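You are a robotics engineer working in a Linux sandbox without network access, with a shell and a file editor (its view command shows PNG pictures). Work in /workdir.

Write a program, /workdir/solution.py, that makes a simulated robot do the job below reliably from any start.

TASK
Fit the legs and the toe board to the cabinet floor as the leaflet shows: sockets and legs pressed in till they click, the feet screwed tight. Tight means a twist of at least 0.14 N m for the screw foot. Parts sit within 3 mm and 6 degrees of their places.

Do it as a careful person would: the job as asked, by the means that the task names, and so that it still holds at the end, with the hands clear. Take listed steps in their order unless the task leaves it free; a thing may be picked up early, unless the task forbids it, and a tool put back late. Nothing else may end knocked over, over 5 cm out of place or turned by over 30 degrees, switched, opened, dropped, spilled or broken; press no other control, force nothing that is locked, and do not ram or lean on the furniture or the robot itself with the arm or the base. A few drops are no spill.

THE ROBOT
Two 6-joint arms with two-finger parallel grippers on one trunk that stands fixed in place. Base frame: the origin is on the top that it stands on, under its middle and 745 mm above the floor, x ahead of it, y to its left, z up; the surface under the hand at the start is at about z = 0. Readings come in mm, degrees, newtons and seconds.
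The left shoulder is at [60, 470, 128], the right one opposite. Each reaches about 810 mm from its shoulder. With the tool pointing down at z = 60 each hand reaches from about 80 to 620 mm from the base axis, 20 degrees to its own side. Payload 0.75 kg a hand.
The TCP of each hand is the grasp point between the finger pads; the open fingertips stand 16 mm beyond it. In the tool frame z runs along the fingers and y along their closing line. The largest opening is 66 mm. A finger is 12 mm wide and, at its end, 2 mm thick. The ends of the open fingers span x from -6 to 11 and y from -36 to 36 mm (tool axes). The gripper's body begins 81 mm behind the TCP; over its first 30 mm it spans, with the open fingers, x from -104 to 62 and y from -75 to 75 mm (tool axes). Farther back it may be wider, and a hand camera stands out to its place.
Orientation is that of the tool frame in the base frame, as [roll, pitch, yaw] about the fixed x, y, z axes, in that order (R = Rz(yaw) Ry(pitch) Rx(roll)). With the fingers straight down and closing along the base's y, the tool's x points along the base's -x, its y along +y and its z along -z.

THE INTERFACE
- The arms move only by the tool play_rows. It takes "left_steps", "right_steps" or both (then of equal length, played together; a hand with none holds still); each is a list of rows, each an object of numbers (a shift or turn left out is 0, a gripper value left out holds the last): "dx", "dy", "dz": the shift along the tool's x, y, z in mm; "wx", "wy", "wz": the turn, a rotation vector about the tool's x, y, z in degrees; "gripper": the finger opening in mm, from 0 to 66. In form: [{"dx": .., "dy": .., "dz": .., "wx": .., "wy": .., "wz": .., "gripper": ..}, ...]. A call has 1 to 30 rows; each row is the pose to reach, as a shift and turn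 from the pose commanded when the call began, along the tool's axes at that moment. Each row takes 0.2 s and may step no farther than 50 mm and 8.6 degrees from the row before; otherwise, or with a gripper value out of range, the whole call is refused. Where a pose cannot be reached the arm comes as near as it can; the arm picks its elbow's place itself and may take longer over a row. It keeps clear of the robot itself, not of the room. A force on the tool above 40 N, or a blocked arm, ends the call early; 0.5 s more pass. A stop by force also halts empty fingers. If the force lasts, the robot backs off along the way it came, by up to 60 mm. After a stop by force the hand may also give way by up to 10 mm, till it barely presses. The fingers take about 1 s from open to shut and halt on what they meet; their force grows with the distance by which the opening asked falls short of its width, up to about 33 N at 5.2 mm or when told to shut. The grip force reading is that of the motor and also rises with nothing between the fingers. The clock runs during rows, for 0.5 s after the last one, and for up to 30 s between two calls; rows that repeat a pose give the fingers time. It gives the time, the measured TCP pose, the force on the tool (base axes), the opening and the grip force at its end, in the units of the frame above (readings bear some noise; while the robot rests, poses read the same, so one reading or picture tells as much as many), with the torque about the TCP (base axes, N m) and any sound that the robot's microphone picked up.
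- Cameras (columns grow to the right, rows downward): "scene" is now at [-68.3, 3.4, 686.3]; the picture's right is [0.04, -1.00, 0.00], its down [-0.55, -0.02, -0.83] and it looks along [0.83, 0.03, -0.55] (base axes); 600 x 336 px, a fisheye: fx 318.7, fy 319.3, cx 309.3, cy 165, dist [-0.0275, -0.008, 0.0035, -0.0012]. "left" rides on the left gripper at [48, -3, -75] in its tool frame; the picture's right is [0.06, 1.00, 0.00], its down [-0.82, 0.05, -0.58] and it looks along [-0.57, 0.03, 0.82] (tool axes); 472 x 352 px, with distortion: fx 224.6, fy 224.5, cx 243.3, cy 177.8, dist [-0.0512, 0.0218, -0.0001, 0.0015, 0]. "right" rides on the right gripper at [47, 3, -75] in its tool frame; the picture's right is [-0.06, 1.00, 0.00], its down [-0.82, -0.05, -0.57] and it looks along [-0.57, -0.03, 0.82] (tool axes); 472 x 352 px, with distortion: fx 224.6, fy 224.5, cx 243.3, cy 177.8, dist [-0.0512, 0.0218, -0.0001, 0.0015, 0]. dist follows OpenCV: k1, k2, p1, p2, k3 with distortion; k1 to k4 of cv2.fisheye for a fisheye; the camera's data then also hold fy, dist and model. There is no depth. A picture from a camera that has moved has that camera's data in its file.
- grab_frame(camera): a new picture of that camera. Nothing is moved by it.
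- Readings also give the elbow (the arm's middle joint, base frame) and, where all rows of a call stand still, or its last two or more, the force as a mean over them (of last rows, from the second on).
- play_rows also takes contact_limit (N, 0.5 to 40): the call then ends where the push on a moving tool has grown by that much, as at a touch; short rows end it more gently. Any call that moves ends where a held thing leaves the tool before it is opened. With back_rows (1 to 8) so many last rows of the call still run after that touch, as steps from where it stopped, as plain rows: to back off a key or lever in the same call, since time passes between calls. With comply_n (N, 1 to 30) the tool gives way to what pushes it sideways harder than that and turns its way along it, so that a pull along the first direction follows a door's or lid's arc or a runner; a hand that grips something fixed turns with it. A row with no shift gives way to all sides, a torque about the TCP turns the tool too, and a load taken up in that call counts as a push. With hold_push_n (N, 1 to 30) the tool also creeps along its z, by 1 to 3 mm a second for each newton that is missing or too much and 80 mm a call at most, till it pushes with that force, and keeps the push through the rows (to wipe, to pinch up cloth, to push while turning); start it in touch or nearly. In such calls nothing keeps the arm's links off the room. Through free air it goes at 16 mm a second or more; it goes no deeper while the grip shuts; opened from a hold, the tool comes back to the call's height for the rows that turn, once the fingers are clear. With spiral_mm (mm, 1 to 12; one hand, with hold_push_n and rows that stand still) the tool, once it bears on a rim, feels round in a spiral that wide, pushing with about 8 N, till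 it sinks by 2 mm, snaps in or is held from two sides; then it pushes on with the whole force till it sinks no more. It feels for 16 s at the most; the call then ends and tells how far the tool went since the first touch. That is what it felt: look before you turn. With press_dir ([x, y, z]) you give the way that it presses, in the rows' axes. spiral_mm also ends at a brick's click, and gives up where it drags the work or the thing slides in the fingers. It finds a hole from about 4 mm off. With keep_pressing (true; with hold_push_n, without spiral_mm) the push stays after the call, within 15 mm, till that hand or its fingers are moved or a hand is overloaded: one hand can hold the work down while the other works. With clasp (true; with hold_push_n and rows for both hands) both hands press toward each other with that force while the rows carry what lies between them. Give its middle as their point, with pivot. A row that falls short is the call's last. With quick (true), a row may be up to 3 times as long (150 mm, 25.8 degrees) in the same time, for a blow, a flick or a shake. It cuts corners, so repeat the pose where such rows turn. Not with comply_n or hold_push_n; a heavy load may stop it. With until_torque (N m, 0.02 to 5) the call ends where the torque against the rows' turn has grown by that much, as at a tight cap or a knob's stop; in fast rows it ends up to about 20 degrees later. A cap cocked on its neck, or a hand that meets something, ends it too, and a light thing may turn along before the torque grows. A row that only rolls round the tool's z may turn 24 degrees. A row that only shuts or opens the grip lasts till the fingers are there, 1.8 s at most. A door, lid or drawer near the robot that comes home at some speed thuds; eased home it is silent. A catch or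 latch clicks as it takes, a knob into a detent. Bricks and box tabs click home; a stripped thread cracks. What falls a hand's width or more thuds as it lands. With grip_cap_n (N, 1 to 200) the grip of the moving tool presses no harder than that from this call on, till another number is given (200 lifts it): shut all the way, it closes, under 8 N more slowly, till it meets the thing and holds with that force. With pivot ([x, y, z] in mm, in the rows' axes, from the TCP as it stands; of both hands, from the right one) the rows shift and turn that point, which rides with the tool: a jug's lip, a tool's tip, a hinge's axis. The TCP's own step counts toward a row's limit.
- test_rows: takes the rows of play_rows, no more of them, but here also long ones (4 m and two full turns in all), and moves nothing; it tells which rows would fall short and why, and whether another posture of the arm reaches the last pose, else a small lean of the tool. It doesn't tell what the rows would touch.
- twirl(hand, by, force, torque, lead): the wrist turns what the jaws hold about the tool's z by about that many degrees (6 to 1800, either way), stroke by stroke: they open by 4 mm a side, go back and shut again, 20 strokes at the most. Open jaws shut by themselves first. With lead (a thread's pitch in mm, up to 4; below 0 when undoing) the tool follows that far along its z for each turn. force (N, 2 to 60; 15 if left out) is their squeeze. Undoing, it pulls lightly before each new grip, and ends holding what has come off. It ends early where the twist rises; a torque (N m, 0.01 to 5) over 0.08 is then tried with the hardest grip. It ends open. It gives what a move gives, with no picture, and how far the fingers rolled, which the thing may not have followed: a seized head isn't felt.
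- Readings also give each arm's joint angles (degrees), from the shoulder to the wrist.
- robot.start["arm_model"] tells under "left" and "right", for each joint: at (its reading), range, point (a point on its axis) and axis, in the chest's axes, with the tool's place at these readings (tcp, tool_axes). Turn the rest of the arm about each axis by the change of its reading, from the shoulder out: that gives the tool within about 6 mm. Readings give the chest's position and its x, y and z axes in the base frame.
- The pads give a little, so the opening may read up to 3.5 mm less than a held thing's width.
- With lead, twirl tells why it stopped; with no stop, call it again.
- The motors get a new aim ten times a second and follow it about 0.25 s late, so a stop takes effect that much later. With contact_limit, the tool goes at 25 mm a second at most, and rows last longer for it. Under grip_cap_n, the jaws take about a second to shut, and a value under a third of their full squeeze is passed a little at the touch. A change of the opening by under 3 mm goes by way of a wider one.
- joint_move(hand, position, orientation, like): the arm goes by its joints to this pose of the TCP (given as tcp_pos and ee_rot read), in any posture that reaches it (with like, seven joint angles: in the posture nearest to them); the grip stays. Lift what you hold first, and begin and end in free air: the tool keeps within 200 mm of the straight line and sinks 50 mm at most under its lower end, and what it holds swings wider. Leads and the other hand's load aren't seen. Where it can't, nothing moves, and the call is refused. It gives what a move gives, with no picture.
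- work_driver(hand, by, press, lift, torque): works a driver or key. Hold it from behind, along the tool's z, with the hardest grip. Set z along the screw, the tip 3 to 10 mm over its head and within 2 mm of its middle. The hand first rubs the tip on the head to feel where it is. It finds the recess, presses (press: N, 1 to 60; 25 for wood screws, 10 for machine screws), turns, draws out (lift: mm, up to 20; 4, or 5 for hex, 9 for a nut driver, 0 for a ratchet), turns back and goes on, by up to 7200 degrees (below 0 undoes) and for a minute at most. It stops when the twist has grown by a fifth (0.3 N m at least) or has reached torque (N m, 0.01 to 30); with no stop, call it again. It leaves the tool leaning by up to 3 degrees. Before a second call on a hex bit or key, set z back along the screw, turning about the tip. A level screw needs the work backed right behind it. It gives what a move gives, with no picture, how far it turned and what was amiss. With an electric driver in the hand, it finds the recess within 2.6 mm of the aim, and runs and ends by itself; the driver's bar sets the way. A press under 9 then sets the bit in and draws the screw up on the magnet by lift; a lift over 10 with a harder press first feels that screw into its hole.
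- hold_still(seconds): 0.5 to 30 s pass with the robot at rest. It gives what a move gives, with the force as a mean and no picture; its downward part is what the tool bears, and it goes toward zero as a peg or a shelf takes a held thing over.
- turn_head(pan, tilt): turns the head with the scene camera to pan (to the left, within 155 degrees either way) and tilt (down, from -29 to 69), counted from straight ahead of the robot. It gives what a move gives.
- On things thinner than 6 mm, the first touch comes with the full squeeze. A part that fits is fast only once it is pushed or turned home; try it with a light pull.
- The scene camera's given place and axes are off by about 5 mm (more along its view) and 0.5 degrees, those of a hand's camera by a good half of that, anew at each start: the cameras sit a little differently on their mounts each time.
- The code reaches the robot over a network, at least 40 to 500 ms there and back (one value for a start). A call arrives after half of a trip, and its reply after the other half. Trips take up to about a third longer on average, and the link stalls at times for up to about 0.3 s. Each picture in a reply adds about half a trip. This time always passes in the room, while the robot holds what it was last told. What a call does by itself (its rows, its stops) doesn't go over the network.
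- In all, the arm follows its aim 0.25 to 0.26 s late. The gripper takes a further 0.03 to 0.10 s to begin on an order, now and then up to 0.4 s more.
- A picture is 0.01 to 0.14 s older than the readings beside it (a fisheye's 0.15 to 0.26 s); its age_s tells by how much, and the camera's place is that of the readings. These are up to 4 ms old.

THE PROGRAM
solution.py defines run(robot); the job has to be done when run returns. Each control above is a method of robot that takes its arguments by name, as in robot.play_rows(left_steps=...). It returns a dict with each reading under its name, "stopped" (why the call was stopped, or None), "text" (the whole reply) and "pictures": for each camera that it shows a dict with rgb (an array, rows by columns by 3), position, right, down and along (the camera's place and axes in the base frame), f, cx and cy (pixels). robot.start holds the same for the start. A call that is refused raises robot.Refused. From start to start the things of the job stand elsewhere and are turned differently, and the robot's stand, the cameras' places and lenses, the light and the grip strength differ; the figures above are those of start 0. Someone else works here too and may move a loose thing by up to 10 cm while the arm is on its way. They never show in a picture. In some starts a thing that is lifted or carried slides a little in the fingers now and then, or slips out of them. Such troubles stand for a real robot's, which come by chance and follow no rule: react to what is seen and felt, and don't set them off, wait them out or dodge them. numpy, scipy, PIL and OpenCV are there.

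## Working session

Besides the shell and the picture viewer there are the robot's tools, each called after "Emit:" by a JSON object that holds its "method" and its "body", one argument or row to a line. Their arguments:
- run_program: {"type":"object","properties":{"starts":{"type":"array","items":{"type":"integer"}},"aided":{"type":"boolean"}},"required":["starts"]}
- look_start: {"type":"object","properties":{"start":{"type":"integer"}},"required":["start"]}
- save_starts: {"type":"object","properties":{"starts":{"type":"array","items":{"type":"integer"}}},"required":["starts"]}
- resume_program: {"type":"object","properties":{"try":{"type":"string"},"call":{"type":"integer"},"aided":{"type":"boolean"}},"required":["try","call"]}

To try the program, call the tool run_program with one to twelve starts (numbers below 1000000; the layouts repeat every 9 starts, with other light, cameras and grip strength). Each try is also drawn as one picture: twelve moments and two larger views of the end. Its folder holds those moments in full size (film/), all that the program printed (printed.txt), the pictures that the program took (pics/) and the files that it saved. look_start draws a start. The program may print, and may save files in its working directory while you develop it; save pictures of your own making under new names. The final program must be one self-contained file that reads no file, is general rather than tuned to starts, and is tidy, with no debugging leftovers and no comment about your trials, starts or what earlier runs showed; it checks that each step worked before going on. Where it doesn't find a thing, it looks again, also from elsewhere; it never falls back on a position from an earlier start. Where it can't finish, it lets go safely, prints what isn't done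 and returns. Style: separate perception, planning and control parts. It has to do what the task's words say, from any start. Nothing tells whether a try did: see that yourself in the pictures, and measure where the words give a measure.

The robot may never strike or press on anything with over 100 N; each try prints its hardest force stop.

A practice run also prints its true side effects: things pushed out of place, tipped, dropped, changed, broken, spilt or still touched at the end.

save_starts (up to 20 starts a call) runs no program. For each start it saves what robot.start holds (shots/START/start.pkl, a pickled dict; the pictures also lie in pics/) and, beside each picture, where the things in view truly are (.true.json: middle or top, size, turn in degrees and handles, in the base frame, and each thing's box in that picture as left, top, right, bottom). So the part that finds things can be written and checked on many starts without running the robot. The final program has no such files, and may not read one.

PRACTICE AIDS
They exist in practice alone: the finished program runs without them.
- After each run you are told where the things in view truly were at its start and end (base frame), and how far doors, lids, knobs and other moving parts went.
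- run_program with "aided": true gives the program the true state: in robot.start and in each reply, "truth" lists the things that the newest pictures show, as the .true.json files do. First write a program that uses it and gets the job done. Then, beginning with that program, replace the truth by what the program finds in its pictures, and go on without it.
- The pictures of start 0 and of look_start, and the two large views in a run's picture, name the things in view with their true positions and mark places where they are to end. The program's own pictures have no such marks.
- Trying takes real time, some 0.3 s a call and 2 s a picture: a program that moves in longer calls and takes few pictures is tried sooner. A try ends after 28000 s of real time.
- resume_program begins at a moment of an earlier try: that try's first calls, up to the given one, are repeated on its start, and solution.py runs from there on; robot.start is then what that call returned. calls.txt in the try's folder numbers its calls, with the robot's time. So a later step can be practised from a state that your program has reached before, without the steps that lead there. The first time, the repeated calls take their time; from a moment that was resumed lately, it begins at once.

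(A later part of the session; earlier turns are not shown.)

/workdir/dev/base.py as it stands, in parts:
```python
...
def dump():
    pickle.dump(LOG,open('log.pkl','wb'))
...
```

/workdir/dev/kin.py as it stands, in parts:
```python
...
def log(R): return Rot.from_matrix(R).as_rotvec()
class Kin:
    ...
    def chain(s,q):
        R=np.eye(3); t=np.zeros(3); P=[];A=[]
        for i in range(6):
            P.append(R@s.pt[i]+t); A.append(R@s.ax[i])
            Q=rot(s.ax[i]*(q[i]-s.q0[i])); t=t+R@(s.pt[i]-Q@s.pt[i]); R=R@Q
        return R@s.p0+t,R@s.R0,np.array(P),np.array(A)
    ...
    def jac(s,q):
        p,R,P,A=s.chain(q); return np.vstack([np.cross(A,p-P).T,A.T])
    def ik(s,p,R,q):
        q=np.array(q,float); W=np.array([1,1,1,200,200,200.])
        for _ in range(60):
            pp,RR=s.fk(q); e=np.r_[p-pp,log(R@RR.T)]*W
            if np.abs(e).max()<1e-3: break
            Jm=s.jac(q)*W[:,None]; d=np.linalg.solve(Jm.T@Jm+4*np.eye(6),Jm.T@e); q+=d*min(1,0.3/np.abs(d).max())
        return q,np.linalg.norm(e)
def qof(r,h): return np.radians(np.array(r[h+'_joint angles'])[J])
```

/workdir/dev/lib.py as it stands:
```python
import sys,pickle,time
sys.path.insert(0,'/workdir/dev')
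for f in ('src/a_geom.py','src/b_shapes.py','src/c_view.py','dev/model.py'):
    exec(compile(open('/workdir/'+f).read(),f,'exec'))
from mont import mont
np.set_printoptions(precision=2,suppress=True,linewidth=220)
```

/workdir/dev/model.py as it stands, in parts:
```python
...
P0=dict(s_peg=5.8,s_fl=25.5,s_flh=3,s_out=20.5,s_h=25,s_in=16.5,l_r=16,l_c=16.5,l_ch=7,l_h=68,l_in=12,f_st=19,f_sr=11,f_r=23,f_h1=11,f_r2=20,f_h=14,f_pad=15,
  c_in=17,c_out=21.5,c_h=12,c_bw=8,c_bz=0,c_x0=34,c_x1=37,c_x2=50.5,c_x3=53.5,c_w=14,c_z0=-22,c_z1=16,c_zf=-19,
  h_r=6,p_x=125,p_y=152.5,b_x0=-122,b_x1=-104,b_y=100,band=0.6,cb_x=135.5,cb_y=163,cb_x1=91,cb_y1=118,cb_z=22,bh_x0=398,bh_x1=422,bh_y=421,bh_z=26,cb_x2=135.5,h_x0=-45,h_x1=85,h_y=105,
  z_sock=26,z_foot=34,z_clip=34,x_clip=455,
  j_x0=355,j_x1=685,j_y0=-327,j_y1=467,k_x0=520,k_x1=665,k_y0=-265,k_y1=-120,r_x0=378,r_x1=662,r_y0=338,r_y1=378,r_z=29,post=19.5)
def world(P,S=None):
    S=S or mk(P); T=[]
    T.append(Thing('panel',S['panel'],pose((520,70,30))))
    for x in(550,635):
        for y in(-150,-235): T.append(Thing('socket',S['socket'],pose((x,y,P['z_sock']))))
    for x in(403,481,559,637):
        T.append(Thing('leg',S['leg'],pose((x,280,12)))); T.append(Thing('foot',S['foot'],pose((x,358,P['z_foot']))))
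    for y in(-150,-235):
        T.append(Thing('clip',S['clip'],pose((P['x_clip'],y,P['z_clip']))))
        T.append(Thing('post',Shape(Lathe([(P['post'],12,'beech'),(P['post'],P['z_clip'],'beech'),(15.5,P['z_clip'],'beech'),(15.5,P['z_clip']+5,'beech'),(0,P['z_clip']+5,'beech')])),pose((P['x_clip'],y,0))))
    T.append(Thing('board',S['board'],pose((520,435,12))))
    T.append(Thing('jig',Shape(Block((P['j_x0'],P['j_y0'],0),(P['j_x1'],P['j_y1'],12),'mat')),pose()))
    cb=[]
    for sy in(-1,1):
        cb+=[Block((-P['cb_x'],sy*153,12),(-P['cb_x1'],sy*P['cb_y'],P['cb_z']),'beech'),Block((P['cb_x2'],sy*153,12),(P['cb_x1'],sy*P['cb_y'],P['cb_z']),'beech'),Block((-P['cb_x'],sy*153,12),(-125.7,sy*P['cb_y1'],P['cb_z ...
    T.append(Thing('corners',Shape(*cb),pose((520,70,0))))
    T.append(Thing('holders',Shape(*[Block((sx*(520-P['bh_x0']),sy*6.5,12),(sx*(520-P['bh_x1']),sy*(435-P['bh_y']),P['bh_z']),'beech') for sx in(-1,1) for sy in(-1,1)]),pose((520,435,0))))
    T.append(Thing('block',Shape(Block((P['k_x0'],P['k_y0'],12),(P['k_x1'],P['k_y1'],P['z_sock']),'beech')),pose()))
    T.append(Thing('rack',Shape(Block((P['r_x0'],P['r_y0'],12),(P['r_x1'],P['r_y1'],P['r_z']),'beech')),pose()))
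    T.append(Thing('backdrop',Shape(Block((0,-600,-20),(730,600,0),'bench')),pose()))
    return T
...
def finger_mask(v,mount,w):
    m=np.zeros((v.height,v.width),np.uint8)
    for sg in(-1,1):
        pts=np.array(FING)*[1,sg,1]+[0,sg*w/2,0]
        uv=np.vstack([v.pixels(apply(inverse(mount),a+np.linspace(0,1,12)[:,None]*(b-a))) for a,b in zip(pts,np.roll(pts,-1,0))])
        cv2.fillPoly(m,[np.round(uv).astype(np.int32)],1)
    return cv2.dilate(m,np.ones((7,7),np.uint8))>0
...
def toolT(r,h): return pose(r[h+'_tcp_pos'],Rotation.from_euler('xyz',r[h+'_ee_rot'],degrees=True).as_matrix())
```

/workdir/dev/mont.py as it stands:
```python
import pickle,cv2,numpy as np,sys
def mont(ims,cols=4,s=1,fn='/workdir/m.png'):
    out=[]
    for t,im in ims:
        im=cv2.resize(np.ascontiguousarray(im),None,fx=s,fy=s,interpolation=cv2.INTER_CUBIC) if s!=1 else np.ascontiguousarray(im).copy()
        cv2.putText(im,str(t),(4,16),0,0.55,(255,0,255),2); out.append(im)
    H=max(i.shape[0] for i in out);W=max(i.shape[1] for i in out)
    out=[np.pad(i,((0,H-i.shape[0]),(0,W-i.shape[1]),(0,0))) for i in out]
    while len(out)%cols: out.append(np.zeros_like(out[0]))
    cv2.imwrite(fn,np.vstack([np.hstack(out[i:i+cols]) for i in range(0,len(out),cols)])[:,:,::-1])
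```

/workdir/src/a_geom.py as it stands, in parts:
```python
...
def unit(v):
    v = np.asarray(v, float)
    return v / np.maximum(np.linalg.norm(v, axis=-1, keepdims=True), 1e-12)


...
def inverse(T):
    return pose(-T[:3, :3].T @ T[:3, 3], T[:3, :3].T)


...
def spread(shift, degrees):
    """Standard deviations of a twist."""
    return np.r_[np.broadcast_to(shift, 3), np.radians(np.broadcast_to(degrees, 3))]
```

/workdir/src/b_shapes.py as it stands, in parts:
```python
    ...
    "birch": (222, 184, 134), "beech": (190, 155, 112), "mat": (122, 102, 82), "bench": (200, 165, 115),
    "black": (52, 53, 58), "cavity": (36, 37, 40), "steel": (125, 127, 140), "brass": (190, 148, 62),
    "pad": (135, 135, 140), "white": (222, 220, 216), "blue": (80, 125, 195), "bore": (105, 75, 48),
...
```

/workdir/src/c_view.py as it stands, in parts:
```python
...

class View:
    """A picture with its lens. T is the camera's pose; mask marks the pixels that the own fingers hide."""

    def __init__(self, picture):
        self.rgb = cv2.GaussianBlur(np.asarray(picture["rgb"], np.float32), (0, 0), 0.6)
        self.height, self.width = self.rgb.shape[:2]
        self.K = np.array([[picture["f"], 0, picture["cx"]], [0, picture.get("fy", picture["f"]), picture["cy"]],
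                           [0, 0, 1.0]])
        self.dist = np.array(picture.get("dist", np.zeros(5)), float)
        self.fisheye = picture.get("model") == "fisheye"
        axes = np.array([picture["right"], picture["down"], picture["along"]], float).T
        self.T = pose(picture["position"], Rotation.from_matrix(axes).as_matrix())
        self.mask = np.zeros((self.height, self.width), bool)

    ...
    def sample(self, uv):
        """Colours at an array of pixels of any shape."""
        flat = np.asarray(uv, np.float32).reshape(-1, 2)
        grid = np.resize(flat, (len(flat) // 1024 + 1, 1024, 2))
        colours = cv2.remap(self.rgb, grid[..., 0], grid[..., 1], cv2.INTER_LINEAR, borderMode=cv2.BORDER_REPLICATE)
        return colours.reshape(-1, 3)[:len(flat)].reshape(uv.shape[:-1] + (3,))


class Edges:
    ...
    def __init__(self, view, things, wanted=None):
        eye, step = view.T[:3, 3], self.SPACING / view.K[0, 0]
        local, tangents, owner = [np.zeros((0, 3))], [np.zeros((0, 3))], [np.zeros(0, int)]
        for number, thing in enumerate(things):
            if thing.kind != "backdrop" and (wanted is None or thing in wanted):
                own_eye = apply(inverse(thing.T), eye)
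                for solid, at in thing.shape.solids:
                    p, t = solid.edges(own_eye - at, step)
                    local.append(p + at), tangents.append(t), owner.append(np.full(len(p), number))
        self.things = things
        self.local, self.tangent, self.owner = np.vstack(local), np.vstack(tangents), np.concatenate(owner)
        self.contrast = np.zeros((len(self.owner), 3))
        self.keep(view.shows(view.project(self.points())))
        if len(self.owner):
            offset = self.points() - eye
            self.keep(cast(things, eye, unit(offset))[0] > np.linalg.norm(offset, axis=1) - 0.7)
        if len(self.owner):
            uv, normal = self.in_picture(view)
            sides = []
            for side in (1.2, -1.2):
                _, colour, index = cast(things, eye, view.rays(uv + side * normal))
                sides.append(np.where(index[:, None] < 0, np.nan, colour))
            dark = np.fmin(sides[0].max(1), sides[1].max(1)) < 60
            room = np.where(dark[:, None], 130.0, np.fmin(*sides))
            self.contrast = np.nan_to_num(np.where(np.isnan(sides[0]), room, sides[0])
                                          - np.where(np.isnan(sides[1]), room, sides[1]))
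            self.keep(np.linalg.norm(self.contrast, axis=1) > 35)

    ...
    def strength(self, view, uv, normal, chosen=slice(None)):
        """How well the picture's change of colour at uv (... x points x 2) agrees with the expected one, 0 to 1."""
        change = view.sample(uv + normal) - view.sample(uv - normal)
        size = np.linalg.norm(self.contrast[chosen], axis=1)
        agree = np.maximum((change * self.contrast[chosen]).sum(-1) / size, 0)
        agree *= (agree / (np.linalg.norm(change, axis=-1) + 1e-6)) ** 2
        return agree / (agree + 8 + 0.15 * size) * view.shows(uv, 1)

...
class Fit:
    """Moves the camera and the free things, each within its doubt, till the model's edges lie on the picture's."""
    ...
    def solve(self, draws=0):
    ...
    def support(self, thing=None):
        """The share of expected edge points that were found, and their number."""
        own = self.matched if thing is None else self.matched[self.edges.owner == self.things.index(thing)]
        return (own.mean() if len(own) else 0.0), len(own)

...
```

View /workdir/m.png

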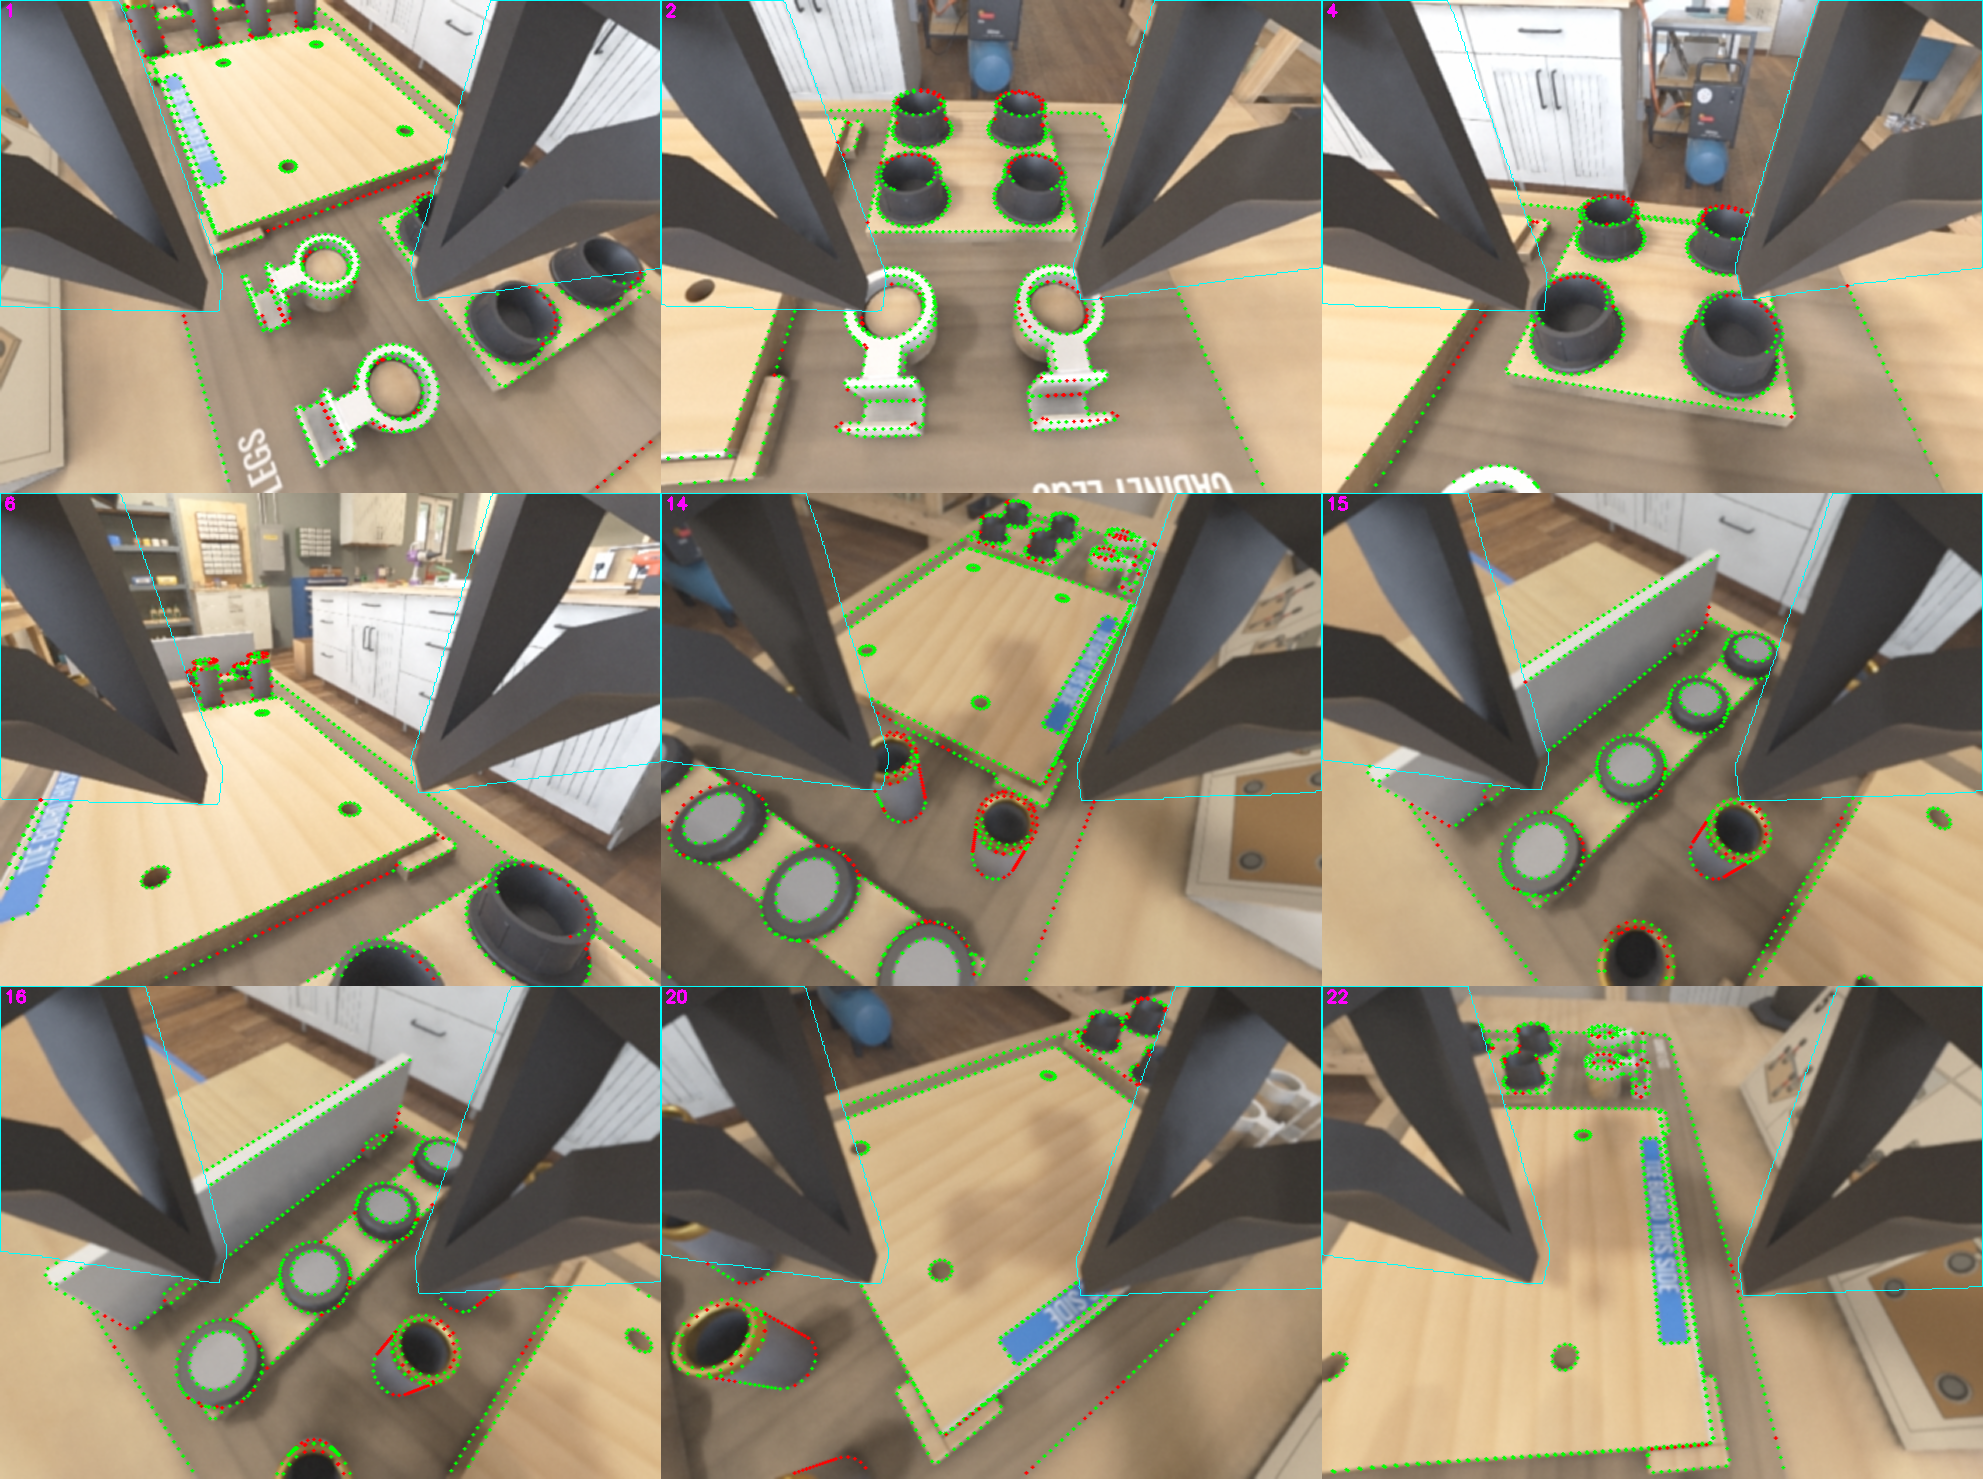

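```bash
cd /workdir/dev; python3 - <<'E'
s=open('../src/c_view.py').read()
s=s.replace('''        self.K = np.array([[picture["f"], 0, picture["cx"]], [0, picture.get("fy", picture["f"]), picture["cy"]],
                           [0, 0, 1.0]])''','''        self.K = np.array([[picture["f"], 0, picture["cx"] - 0.5], [0, picture["fy"], picture["cy"] - 0.5], [0, 0, 1.0]])''')
s=s.replace('''np.array(picture.get("dist", np.zeros(5)), float)''','''np.array(picture["dist"], float)''').replace('picture.get("model")','picture["model"]')
s=s.replace('''        change = view.sample(uv + normal) - view.sample(uv - normal)''','''        change = (view.sample(uv + normal) - view.sample(uv - normal)) @ VIVID''')
s=s.replace('''np.where(np.isnan(sides[1]), room, sides[1]))
''','''np.where(np.isnan(sides[1]), room, sides[1])) @ VIVID
''')
s=s.replace('''class View:''','''VIVID = 2.0 * np.eye(3) - 1.0 / 3  # counts hue double against brightness, which shade changes more


class View:''')
open('../src/c_view.py','w').write(s)
s=open('../src/b_shapes.py').read()
s=s.replace('"steel": (125, 127, 140)','"steel": (112, 114, 128)')
open('../src/b_shapes.py','w').write(s)
s=open('model.py').read()
s=s.replace("def world(P","""P0.update(s_fl=26,s_flh=3,s_out=20.5,s_in=16.7,s_h=25,l_r=16,l_c=16.4,l_ch=7,l_in=12.5,f_r=23.4,f_h1=11,f_r2=21,f_h=14,f_pad=16,c_in=16.75,c_out=21.5,c_h=12,c_x0=34,c_x1=37.3,c_x2=50.7,c_x3=53.5,c_w=15,c_z0=-26,c_z1=12,c_zf=-23,h_r=7.4,b_x0=-120,b_x1=-102,band=0.01,cb_x=134,cb_x2=134,z_clip=38,j_x0=354,j_x1=687,j_y0=-329.5,j_y1=469.5,r_x0=380,r_x1=660,r_z=32,bh_y=419,post=19.5)
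def world(P""")
open('model.py','w').write(s)
E
cat > t3.py <<'E'
from lib import *
from kin import Kin,qof
W=world(P0)
D={}
for s in (0,5,7):
  st=pickle.load(open(f'/workdir/shots/{s}/start.pkl','rb')); K={h:Kin(st,h) for h in('left','right')}
  last={}
  for i,(t,x) in enumerate(pickle.load(open(f'/workdir/runs/006_start{s}/log.pkl','rb'))):
    if x[0]=='scene': continue
    h,r,g,qc=x; Tt=toolT(r,h); q=K[h].ik(Tt[:3,3],Tt[:3,:3],qof(r,h))[0]
    if h not in last: last[h]=[q,np.zeros(6)]
    last[h]=[q,np.clip(last[h][1]+np.degrees(q-last[h][0])/0.3,-1,1)]
    if t not in('pic','grip'): continue
    v=View(g['pictures'][h]); T0=v.T.copy(); mount=inverse(Tt)@v.T
    v.mask=finger_mask(v,mount,r[h+'_grip_width'])
    f=Fit(v,W,np.diag(spread(6,3)**2),pivot=Tt[:3,3]).solve(4000)
    D.setdefault((s,h),[]).append(dict(i=i,q=q,qc=qc,dirn=last[h][1],Tt=Tt,Tc=T0,true=v.T,state=f.state,cov=f.cov,sup=f.support(),K=K[h]))
pickle.dump(D,open('err.pkl','wb'))
for k,L in D.items():
    print(k)
    for d in L:
        if k[0]!=7: print('  ',d['i'],np.degrees(d['q']).round(),d['state'][:3],np.degrees(d['state'][3:]),'sd',np.sqrt(np.diag(d['cov']))[:3],round(d['sup'][0],2))
E
python3 t3.py
```

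```text
(0, 'right')
   3 [37. 19. 71. -0. 92. 30.] [ 0.48 -2.06 -3.97] [-1.27 -1.32  0.45] sd [0.41 0.6  0.46] 0.81
   5 [ 37.  19.  78.   0.  84. -30.] [ 2.33 -0.06 -4.  ] [-1.43 -1.46  0.55] sd [0.25 0.17 0.33] 0.88
   7 [37. 24. 76. -0. 81. 36.] [ 0.25 -1.21 -4.45] [-1.37 -1.39  0.63] sd [0.17 0.23 0.2 ] 0.82
   22 [37. 25. 76. -1. 81. 35.] [ 0.07 -1.47 -4.02] [-1.35 -1.38  0.74] sd [0.15 0.21 0.19] 0.82
   24 [33. 28. 71. -6. 69. 24.] [ 1.18 -0.48 -3.19] [-1.35 -1.37  0.79] sd [0.27 0.4  0.27] 0.84
   26 [28. 30. 73. -0. 43.  0.] [ 1.37  3.04 -2.49] [-1.65 -0.92  0.55] sd [0.45 0.48 0.35] 0.74
   28 [ 30.  33.  63.  19.  61. -41.] [ 1.38  2.72 -5.52] [-1.4  -1.11  0.5 ] sd [0.47 0.17 0.24] 0.79
   43 [ 31.  34.  64.  19.  61. -40.] [ 1.42  2.93 -5.62] [-1.41 -1.18  0.52] sd [0.39 0.16 0.22] 0.78
   45 [47. 35. 58. -0. 83.  0.] [ 1.14  0.53 -4.27] [-1.07 -1.56  0.43] sd [0.2  0.15 0.28] 0.85
   47 [ 54.  31.  71. -20.  64.  53.] [ 0.74  1.84 -2.31] [-0.85 -1.81  0.77] sd [0.2  0.28 0.3 ] 0.87
   49 [46. 28. 88. -0. 22.  0.] [-0.46  5.34 -2.37] [-0.85 -1.37  1.15] sd [0.17 0.16 0.24] 0.92
   51 [41. 37. 66.  0. 33. -0.] [ 0.15  4.8  -2.33] [-1.14 -1.29  0.73] sd [0.82 0.46 0.65] 0.92
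   66 [40. 38. 66.  1. 34. -2.] [ 0.54  4.59 -2.52] [-1.07 -1.26  0.84] sd [0.83 0.61 0.58] 0.92
   68 [ 34.  43.  55.  34.  50. -52.] [-0.01  4.81 -5.81] [-1.34 -1.14  0.49] sd [0.67 0.4  0.46] 0.84
   70 [ 48.  43.  55. -34.  50.  52.] [0.59 3.51 0.42] [-0.95 -1.27  0.73] sd [0.59 0.51 0.52] 0.87
   72 [ 46.  24.  65.   3.  83. -22.] [ 2.01  1.13 -3.93] [-1.08 -1.48  0.29] sd [0.34 0.22 0.46] 0.82
   74 [ 46.  25.  64.   4.  83. -22.] [ 1.87  1.05 -3.85] [-1.09 -1.5   0.3 ] sd [0.41 0.24 0.54] 0.79
   76 [ 46.  24.  65.   4.  83. -22.] [ 1.36  1.15 -3.91] [-1.12 -1.54  0.26] sd [0.43 0.25 0.56] 0.78
   78 [ 46.  24.  65.   4.  84. -22.] [ 1.79  1.01 -3.65] [-1.15 -1.51  0.3 ] sd [0.5  0.3  0.63] 0.78
   80 [ 46.  24.  65.   4.  84. -22.] [ 1.84  1.7  -3.67] [-1.42 -1.45  0.32] sd [0.51 0.91 0.65] 0.82
   82 [ 46.  24.  65.   4.  84. -22.] [ 2.02  0.91 -3.75] [-1.1  -1.43  0.28] sd [0.34 0.22 0.47] 0.82
(0, 'left')
   86 [25.  0. 93. -0. 88. 20.] [-3.43 -2.99 -0.29] [-3.44  1.68  0.48] sd [0.37 0.64 0.45] 0.69
   88 [ 25.   9.  91.  -0.  81. -40.] [-3.34 -1.2  -0.77] [-3.1   1.64  0.97] sd [0.31 0.18 0.37] 0.78
   90 [21. 12. 87. -0. 82. 60.] [-1.22 -2.55 -1.04] [-3.6   1.28  0.9 ] sd [0.3  0.36 0.29] 0.78
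   105 [20. 12. 87. -1. 82. 61.] [-1.06 -2.35 -1.01] [-3.59  1.23  0.88] sd [0.31 0.36 0.27] 0.76
   107 [ 23.   8.  96. -12.  55.  29.] [-0.82  0.99 -2.53] [-3.04  1.75  1.4 ] sd [0.41 0.36 0.24] 0.74
   109 [ 34.  -6. 124. -44.  31.  62.] [ 0.21  6.41 -4.49] [-2.31  1.94  2.14] sd [0.31 0.33 0.28] 0.81
   111 [38. 26. 68. -0. 87. -0.] [-2.97 -0.36 -0.11] [-2.72  2.43  0.7 ] sd [0.36 0.35 0.42] 0.82
   126 [37. 26. 69.  1. 88. -2.] [-3.45 -0.5  -0.07] [-2.78  2.41  0.74] sd [0.32 0.31 0.41] 0.78
   128 [38. 26. 68.  0. 87. 60.] [-1.89 -1.2  -0.66] [-3.06  2.24  0.61] sd [0.25 0.37 0.43] 0.79
   130 [ 38.  26.  68.  -0.  87. -60.] [-4.13  1.46 -1.36] [-2.62  1.79  0.65] sd [0.52 0.22 0.53] 0.91
   132 [31. 26. 74. -0. 51. -0.] [ 0.72  2.91 -0.19] [-2.56  2.04  1.  ] sd [0.72 0.5  0.47] 0.86
   134 [ 37.  27.  74. -25.  53.  47.] [ 0.29  4.62 -4.1 ] [-2.5   2.45  1.04] sd [0.54 0.48 0.46] 0.82
   149 [ 38.  29.  73. -27.  53.  48.] [ 0.43  4.73 -4.54] [-2.41  2.49  1.1 ] sd [0.63 0.5  0.5 ] 0.82
   151 [50. 28. 83.  0. 26. -1.] [ 4.41  5.26 -1.36] [-1.64  2.05  1.81] sd [0.28 0.43 0.46] 0.82
   153 [ 43.  34.  54.  10.  82. -44.] [-2.26  1.2  -0.03] [-2.5   2.01  0.29] sd [0.53 0.74 0.75] 0.88
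   155 [40. 10. 85. -4. 77. 22.] [-3.88 -0.78 -1.57] [-2.66  2.32  0.61] sd [0.28 0.41 0.41] 0.79
   157 [40. 10. 85. -4. 77. 22.] [-3.54 -0.8  -1.87] [-2.69  2.32  0.59] sd [0.3  0.42 0.4 ] 0.78
   159 [40. 10. 85. -4. 77. 22.] [-3.89 -0.71 -1.75] [-2.7   2.32  0.6 ] sd [0.34 0.44 0.41] 0.78
   161 [40. 10. 85. -4. 77. 22.] [-3.97 -0.71 -1.75] [-2.68  2.28  0.62] sd [0.46 0.43 0.41] 0.77
   163 [40. 10. 85. -4. 77. 22.] [-3.98 -0.51 -1.69] [-2.7   2.25  0.59] sd [0.63 0.47 0.42] 0.76
   165 [40. 10. 85. -4. 77. 22.] [-3.96 -0.95 -1.99] [-2.65  2.3   0.63] sd [0.28 0.42 0.42] 0.78
(5, 'right')
   3 [37. 18. 72.  0. 91. 30.] [-0.65  0.06 -2.05] [ 0.75 -0.56  4.31] sd [0.38 0.54 0.4 ] 0.82
   5 [ 37.  19.  78.  -0.  84. -30.] [ 0.63  0.64 -1.92] [ 0.57 -0.38  4.2 ] sd [0.25 0.15 0.33] 0.87
   7 [36. 24. 76. -0. 81. 36.] [-0.4   0.15 -1.79] [ 0.71 -0.56  4.2 ] sd [0.16 0.23 0.21] 0.84
   22 [37. 25. 77. -1. 82. 35.] [-0.48  0.15 -2.23] [ 0.81 -0.39  4.17] sd [0.15 0.21 0.2 ] 0.82
   24 [33. 28. 71. -6. 69. 24.] [ 0.28 -0.04 -1.36] [-0.34 -0.82  4.37] sd [0.24 0.35 0.25] 0.82
   26 [27. 30. 73. -0. 43.  0.] [ 0.95 -0.74 -0.87] [-1.33 -1.92  3.61] sd [0.51 0.42 0.33] 0.7
   28 [ 30.  33.  63.  19.  61. -41.] [ 1.57  0.67 -1.  ] [-0.32 -2.44  3.5 ] sd [0.49 0.18 0.25] 0.84
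   43 [ 31.  34.  63.  19.  61. -40.] [ 1.92  0.53 -1.09] [-0.34 -2.37  3.52] sd [0.49 0.17 0.25] 0.81
   45 [47. 35. 58.  0. 83. -0.] [ 0.32  0.63 -2.73] [ 0.47 -0.62  4.23] sd [0.21 0.15 0.27] 0.85
   47 [ 54.  30.  72. -20.  64.  53.] [-0.49  0.89 -2.41] [-1.19 -0.67  4.2 ] sd [0.2  0.28 0.27] 0.81
   49 [47. 28. 88. -1. 22.  1.] [ 1.09  0.23 -0.3 ] [-1.41 -2.58  3.11] sd [0.18 0.15 0.27] 0.93
   51 [41. 37. 66. -0. 33.  0.] [ 1.08  0.47 -0.06] [-1.69 -2.48  3.06] sd [0.82 0.54 0.65] 0.95
   66 [40. 38. 65.  1. 34. -2.] [ 1.38  0.46 -0.09] [-1.67 -2.42  3.07] sd [0.84 0.63 0.6 ] 0.92
   68 [ 34.  43.  55.  34.  50. -52.] [ 2.1   0.27 -0.79] [-0.52 -3.29  2.66] sd [0.66 0.4  0.43] 0.91
   70 [ 48.  43.  55. -34.  50.  52.] [ 0.39  0.78 -0.99] [-2.46 -0.72  3.58] sd [0.59 0.47 0.46] 0.89
   72 [ 46.  24.  65.   3.  83. -21.] [ 0.45  1.45 -1.86] [ 0.33 -0.92  4.19] sd [0.34 0.22 0.48] 0.84
   74 [ 46.  24.  65.   4.  84. -21.] [ 0.49  1.48 -1.9 ] [ 0.35 -0.92  4.19] sd [0.38 0.23 0.51] 0.83
   76 [ 46.  24.  65.   3.  84. -21.] [ 0.44  1.53 -1.91] [ 0.34 -0.94  4.2 ] sd [0.42 0.25 0.57] 0.82
   78 [ 46.  24.  65.   3.  84. -21.] [ 0.55  1.49 -2.16] [ 0.37 -0.96  4.19] sd [0.46 0.31 0.63] 0.81
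   80 [ 46.  24.  65.   3.  84. -21.] [ 0.47  1.95 -2.38] [ 0.18 -0.95  4.2 ] sd [0.47 0.95 0.64] 0.83
   82 [ 46.  24.  65.   4.  84. -21.] [ 0.51  1.48 -1.83] [ 0.33 -0.9   4.19] sd [0.35 0.23 0.49] 0.83
(5, 'left')
   86 [25.  0. 93. -0. 88. 20.] [ 5.52  7.31 -3.39] [4.49 2.83 0.26] sd [0.37 0.56 0.41] 0.75
   88 [ 25.   9.  91.   0.  81. -40.] [ 2.45  4.02 -3.76] [ 4.69  3.04 -0.08] sd [0.28 0.18 0.3 ] 0.84
   90 [21. 12. 86.  0. 82. 60.] [ 4.49  7.73 -3.79] [4.56 2.91 0.01] sd [0.35 0.37 0.26] 0.75
   105 [21. 12. 87. -1. 81. 61.] [ 4.62  7.99 -3.38] [4.54 2.94 0.09] sd [0.35 0.38 0.24] 0.71
   107 [ 23.   8.  96. -12.  55.  29.] [ 8.89  4.36 -5.69] [3.99 2.94 0.45] sd [0.31 0.32 0.24] 0.74
   109 [ 34.  -6. 124. -43.  31.  61.] [16.67  6.06 -1.65] [4.18 0.4  1.34] sd [0.31 0.3  0.29] 0.81
   111 [38. 26. 68. -0. 87. -0.] [ 5.63  6.31 -3.65] [4.95 2.08 0.34] sd [0.35 0.28 0.38] 0.81
   126 [37. 26. 69.  1. 89. -2.] [ 5.44  6.47 -3.19] [4.98 2.15 0.18] sd [0.33 0.29 0.37] 0.78
   128 [38. 26. 68.  0. 87. 60.] [ 6.56  9.98 -3.61] [4.85 1.62 0.24] sd [0.23 0.29 0.39] 0.82
   130 [ 38.  26.  68.   0.  87. -60.] [ 0.76  5.69 -4.26] [5.25 1.85 0.34] sd [0.56 0.24 0.52] 0.92
   132 [31. 26. 74. -0. 51. -0.] [ 5.32  1.02 -8.67] [ 3.88  3.19 -0.82] sd [0.9  1.   0.87] 0.9
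   134 [ 37.  28.  74. -25.  53.  47.] [10.91  5.75 -3.12] [3.94 1.55 1.22] sd [0.51 0.41 0.45] 0.81
   149 [ 38.  28.  74. -27.  52.  48.] [11.04  5.52 -2.76] [3.88 1.34 1.25] sd [0.61 0.44 0.46] 0.81
   151 [50. 28. 83.  0. 26.  0.] [  4.66  -2.34 -11.85] [ 4.38  1.71 -1.39] sd [0.22 0.4  0.46] 0.89
   153 [ 43.  33.  55.  10.  82. -44.] [ 0.94  4.52 -8.34] [ 5.19  1.76 -0.31] sd [0.47 0.67 0.68] 0.89
   155 [40. 10. 86. -4. 77. 22.] [ 8.29  7.96 -4.99] [4.62 1.7  0.32] sd [0.3  0.38 0.47] 0.78
   157 [40. 10. 86. -4. 77. 22.] [ 8.21  8.17 -4.79] [4.55 1.77 0.35] sd [0.31 0.38 0.5 ] 0.76
   159 [40. 10. 86. -4. 77. 22.] [ 8.17  8.6  -4.59] [4.49 1.7  0.35] sd [0.33 0.39 0.5 ] 0.74
   161 [40. 10. 86. -4. 77. 22.] [ 7.92  8.14 -4.93] [4.54 1.59 0.33] sd [0.43 0.41 0.5 ] 0.74
   163 [40. 10. 86. -4. 77. 22.] [ 6.82  8.91 -4.37] [4.29 1.3  0.27] sd [0.65 0.46 0.56] 0.75
   165 [40. 10. 86. -4. 77. 22.] [ 8.33  7.94 -4.93] [4.61 1.7  0.36] sd [0.3  0.38 0.47] 0.76
(7, 'right')
(7, 'left')
```

```bash
cd /workdir/dev; cat > t4.py <<'E'
from lib import *
D=pickle.load(open('err.pkl','rb'))
def skew(v): return np.array([[0,-v[2],v[1]],[v[2],0,-v[0]],[-v[1],v[0],0]])
def frames(K,q):
    from kin import rot as kr
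    R=np.eye(3); out=[R]
    for i in range(6):
        R=R@kr(K.ax[i]*q[i]) if False else R@kr(K.ax[i]*(q[i]-K.q0[i])); out.append(R)
    return out
def grav(K,q):
    p,R,P,A=K.chain(q)
    ms=[(2,(P[1]+P[2])/2,0.8),(3,(P[2]+P[3])/2,0.5),(4,(P[3]+P[4])/2,0.4),(6,p-R[:,2]*115,0.9)]
    return np.array([sum(m*9.81e-3*np.cross(c-P[j],[0,0,-1])@A[j] for k,c,m in ms if k>j) for j in range(6)])
def feats(d,which):
    K=d['K'];q=d['q']; p,R,P,A=K.chain(q); Jm=K.jac(q); cols=[];sd=[];nm=[]
    def add(c,s,n):
        for i in range(c.shape[1]): cols.append(c[:,i]); sd.append(s); nm.append(f'{n}{i}')
    Z=np.zeros((3,3))
    if 'o' in which: add(Jm*np.radians(1),3,'o')
    if 'm' in which: add(np.vstack([R,Z]),4,'mt'); add(np.vstack([Z,R])*np.radians(1),2,'mr')
    if 'b' in which: add(np.vstack([np.eye(3),Z]),5,'bt'); add(np.vstack([-skew(p-P[1]),np.eye(3)])*np.radians(1),1,'br')
    if 'g' in which: add(Jm[:,1:5]*grav(K,q)[1:5]*np.radians(1),0.7,'g')
    if 'G' in which: add(Jm[:,1:5]*np.tanh(grav(K,q)[1:5]/0.1)*np.radians(1),0.7,'G')
    if 'd' in which: add(Jm*d['dirn']*np.radians(1),0.3,'d')
    if 'l' in which:
        for j in (1,2): add(np.r_[unit(P[[2,4][j-1]]-P[j]),0,0,0][:,None],3,f'l{j}')
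    if 's' in which: add(Jm*q*np.radians(1),1,'s')
    if 'r' in which: add(np.vstack([Z,np.eye(3)])*np.radians(1),3,'wr')
    if 'k' in which:
        F=frames(K,q)
        for j in range(1,6): add(np.vstack([F[j],Z]),2,f'kt{j}'); add(np.vstack([-skew(p-P[j])@F[j],F[j]])*np.radians(1),0.5,f'kr{j}')
    if 'h' in which: add(Jm*np.sin(q)*np.radians(1),1,'hs'); add(Jm*np.cos(q)*np.radians(1),1,'hc')
    return np.array(cols).T,np.array(sd),nm
if __name__=='__main__':
  for which in ('om','omb','omg','ombg','ombgl','ombgd','ombgG','ombgs','ombgr','ombgk','ombgh','ombgldG'):
    tot=[];ps=[]
    for k,L in D.items():
        L=[d for d in L if d['i'] not in (74,76,78,80,157,159,161,163)]
        X=[feats(d,which) for d in L]; sd=X[0][1]
        Wt=[np.linalg.inv(d['cov']*0.5+np.diag(spread(0.25,0.05)**2)) for d in L]
        def solve(idx):
            H=np.diag(1/sd**2)+sum(X[i][0].T@Wt[i]@X[i][0] for i in idx); return np.linalg.solve(H,sum(X[i][0].T@Wt[i]@L[i]['state'] for i in idx))
        res=np.array([L[i]['state']-X[i][0]@solve([j for j in range(len(L)) if np.abs(L[j]['q']-L[i]['q']).max()>0.1]) for i in range(len(L))])
        tot.append((np.sqrt((res[:,:3]**2).mean()),np.degrees(np.sqrt((res[:,3:]**2).mean())))); ps.append(solve(range(len(L))))
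    print(which,np.array(tot).T.ravel())
    if which in('ombg','ombgldG'):
        print('   '+' '.join(f'{n:>5s}' for n in X[0][2]))
        for p in ps: print('   '+' '.join(f'{x:5.2f}' for x in p))
E
python3 t4.py
```

```text
om [0.38 0.73 0.4  1.81 0.95 0.86 0.1  0.16 0.11 0.35 0.2  0.19]
omb [0.31 0.42 0.24 0.47 0.4  0.44 0.1  0.12 0.07 0.15 0.13 0.14]
omg [0.41 0.69 0.41 1.41 0.94 0.85 0.11 0.13 0.12 0.3  0.21 0.18]
ombg [0.31 0.42 0.25 0.47 0.37 0.44 0.1  0.12 0.08 0.16 0.12 0.13]
      o0    o1    o2    o3    o4    o5   mt0   mt1   mt2   mr0   mr1   mr2   bt0   bt1   bt2   br0   br1   br2    g0    g1    g2    g3
    0.53 -0.00 -0.14 -1.85 -0.24  0.16  0.19 -2.20  3.87  0.06  0.03  0.07 -2.67  0.77  0.26 -0.18  0.17  0.06  0.01 -0.06 -0.21 -0.08
   -1.03  0.41 -0.16  3.59 -0.12 -0.55  0.70 -1.47  2.75  0.09  0.27  0.25 -0.29  3.04  1.73 -0.21 -0.45  0.11  0.00  0.05  0.31  0.17
   -0.09  0.44  0.03  0.23 -0.84 -3.01  0.36 -1.11  1.67 -0.19 -0.04 -1.34 -2.30 -0.30  0.32  0.09 -0.51 -0.01  0.01  0.01 -0.11 -0.16
    0.92 -0.25 -0.93 -3.07  4.67  1.03 -3.76 -0.95  4.59  0.36  0.03 -0.46 13.15 -1.24  0.84  0.43  0.56 -0.10 -0.02  0.12  0.16  0.02
    1.63  0.61 -0.15 -5.59 -0.39  2.73  0.01 -0.24  1.20 -0.22 -0.02  1.21 -0.85  3.79  1.70 -0.25 -0.60  0.18  0.01 -0.01  0.13  0.32
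   -1.09  0.32 -0.29  3.81  0.28  0.83 -0.50  2.28 -5.92  0.25  0.03 -0.37  0.79  3.80  1.58 -0.36 -0.26  0.12  0.01  0.03  0.36  0.28
ombgl [0.33 0.43 0.26 0.47 0.36 0.44 0.1  0.12 0.08 0.16 0.12 0.14]
ombgd [0.33 0.42 0.25 0.49 0.36 0.44 0.1  0.12 0.08 0.16 0.11 0.14]
ombgG [0.32 0.41 0.26 0.46 0.38 0.43 0.1  0.12 0.08 0.16 0.11 0.14]
ombgs [0.31 0.42 0.26 0.48 0.35 0.45 0.1  0.12 0.08 0.16 0.12 0.14]
ombgr [0.31 0.42 0.27 0.47 0.38 0.43 0.1  0.12 0.08 0.16 0.12 0.14]
ombgk [0.34 0.45 0.28 0.53 0.33 0.47 0.1  0.12 0.08 0.17 0.13 0.14]
ombgh [0.31 0.43 0.27 0.5  0.36 0.44 0.11 0.12 0.08 0.16 0.12 0.14]
ombgldG [0.36 0.43 0.27 0.48 0.37 0.43 0.1  0.12 0.08 0.16 0.11 0.15]
      o0    o1    o2    o3    o4    o5   mt0   mt1   mt2   mr0   mr1   mr2   bt0   bt1   bt2   br0   br1   br2    g0    g1    g2    g3    G0    G1    G2    G3    d0    d1    d2    d3    d4    d5   l10   l20
    0.53 -0.01 -0.18 -1.84 -0.23  0.17  0.22 -2.34  3.67  0.06  0.05  0.07 -2.99  0.58 -1.25 -0.16  0.13  0.06 -0.00 -0.02  0.03 -0.08 -0.00 -0.01 -0.07  0.01  0.00  0.01  0.00  0.00  0.02 -0.00  0.94  0.36
   -1.02  0.29 -0.19  3.58 -0.09 -0.55  0.67 -1.45  2.66  0.09  0.28  0.24 -0.64  3.28  1.43 -0.21 -0.44  0.11  0.01  0.06  0.05  0.16  0.02 -0.01  0.06 -0.02 -0.01  0.01  0.00 -0.01 -0.00 -0.03  0.01  0.58
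   -0.08  0.50 -0.06  0.24 -0.81 -3.01  0.35 -1.19  1.61 -0.19 -0.04 -1.34 -2.53 -0.60 -0.35  0.09 -0.54 -0.01  0.00  0.02 -0.14 -0.13  0.03 -0.00  0.01 -0.01  0.00  0.01  0.01  0.01 -0.00 -0.01  0.66 -0.15
    0.91 -0.44 -0.67 -3.08  4.72  1.02 -3.82 -0.92  4.44  0.37  0.03 -0.45 13.22 -1.54  0.97  0.47  0.63 -0.10 -0.01  0.07  0.15  0.09 -0.02 -0.04  0.00 -0.03  0.00  0.00  0.01 -0.01 -0.00 -0.03 -0.81  0.35
    1.64  0.57 -0.49 -5.57 -0.36  2.74  0.01 -0.29  1.20 -0.23  0.02  1.22 -1.09  3.43  1.33 -0.20 -0.72  0.18  0.02  0.09  0.20  0.29  0.03 -0.03 -0.02 -0.04  0.00  0.01  0.02  0.03 -0.00  0.03 -0.11  0.74
   -1.08  0.30 -0.48  3.82  0.27  0.84 -0.49  2.28 -5.88  0.24  0.04 -0.37  0.62  4.04  1.44 -0.35 -0.25  0.12  0.01  0.09  0.11  0.23  0.02 -0.03  0.04  0.01 -0.00  0.01 -0.01 -0.01 -0.00  0.00  0.26  0.23
```

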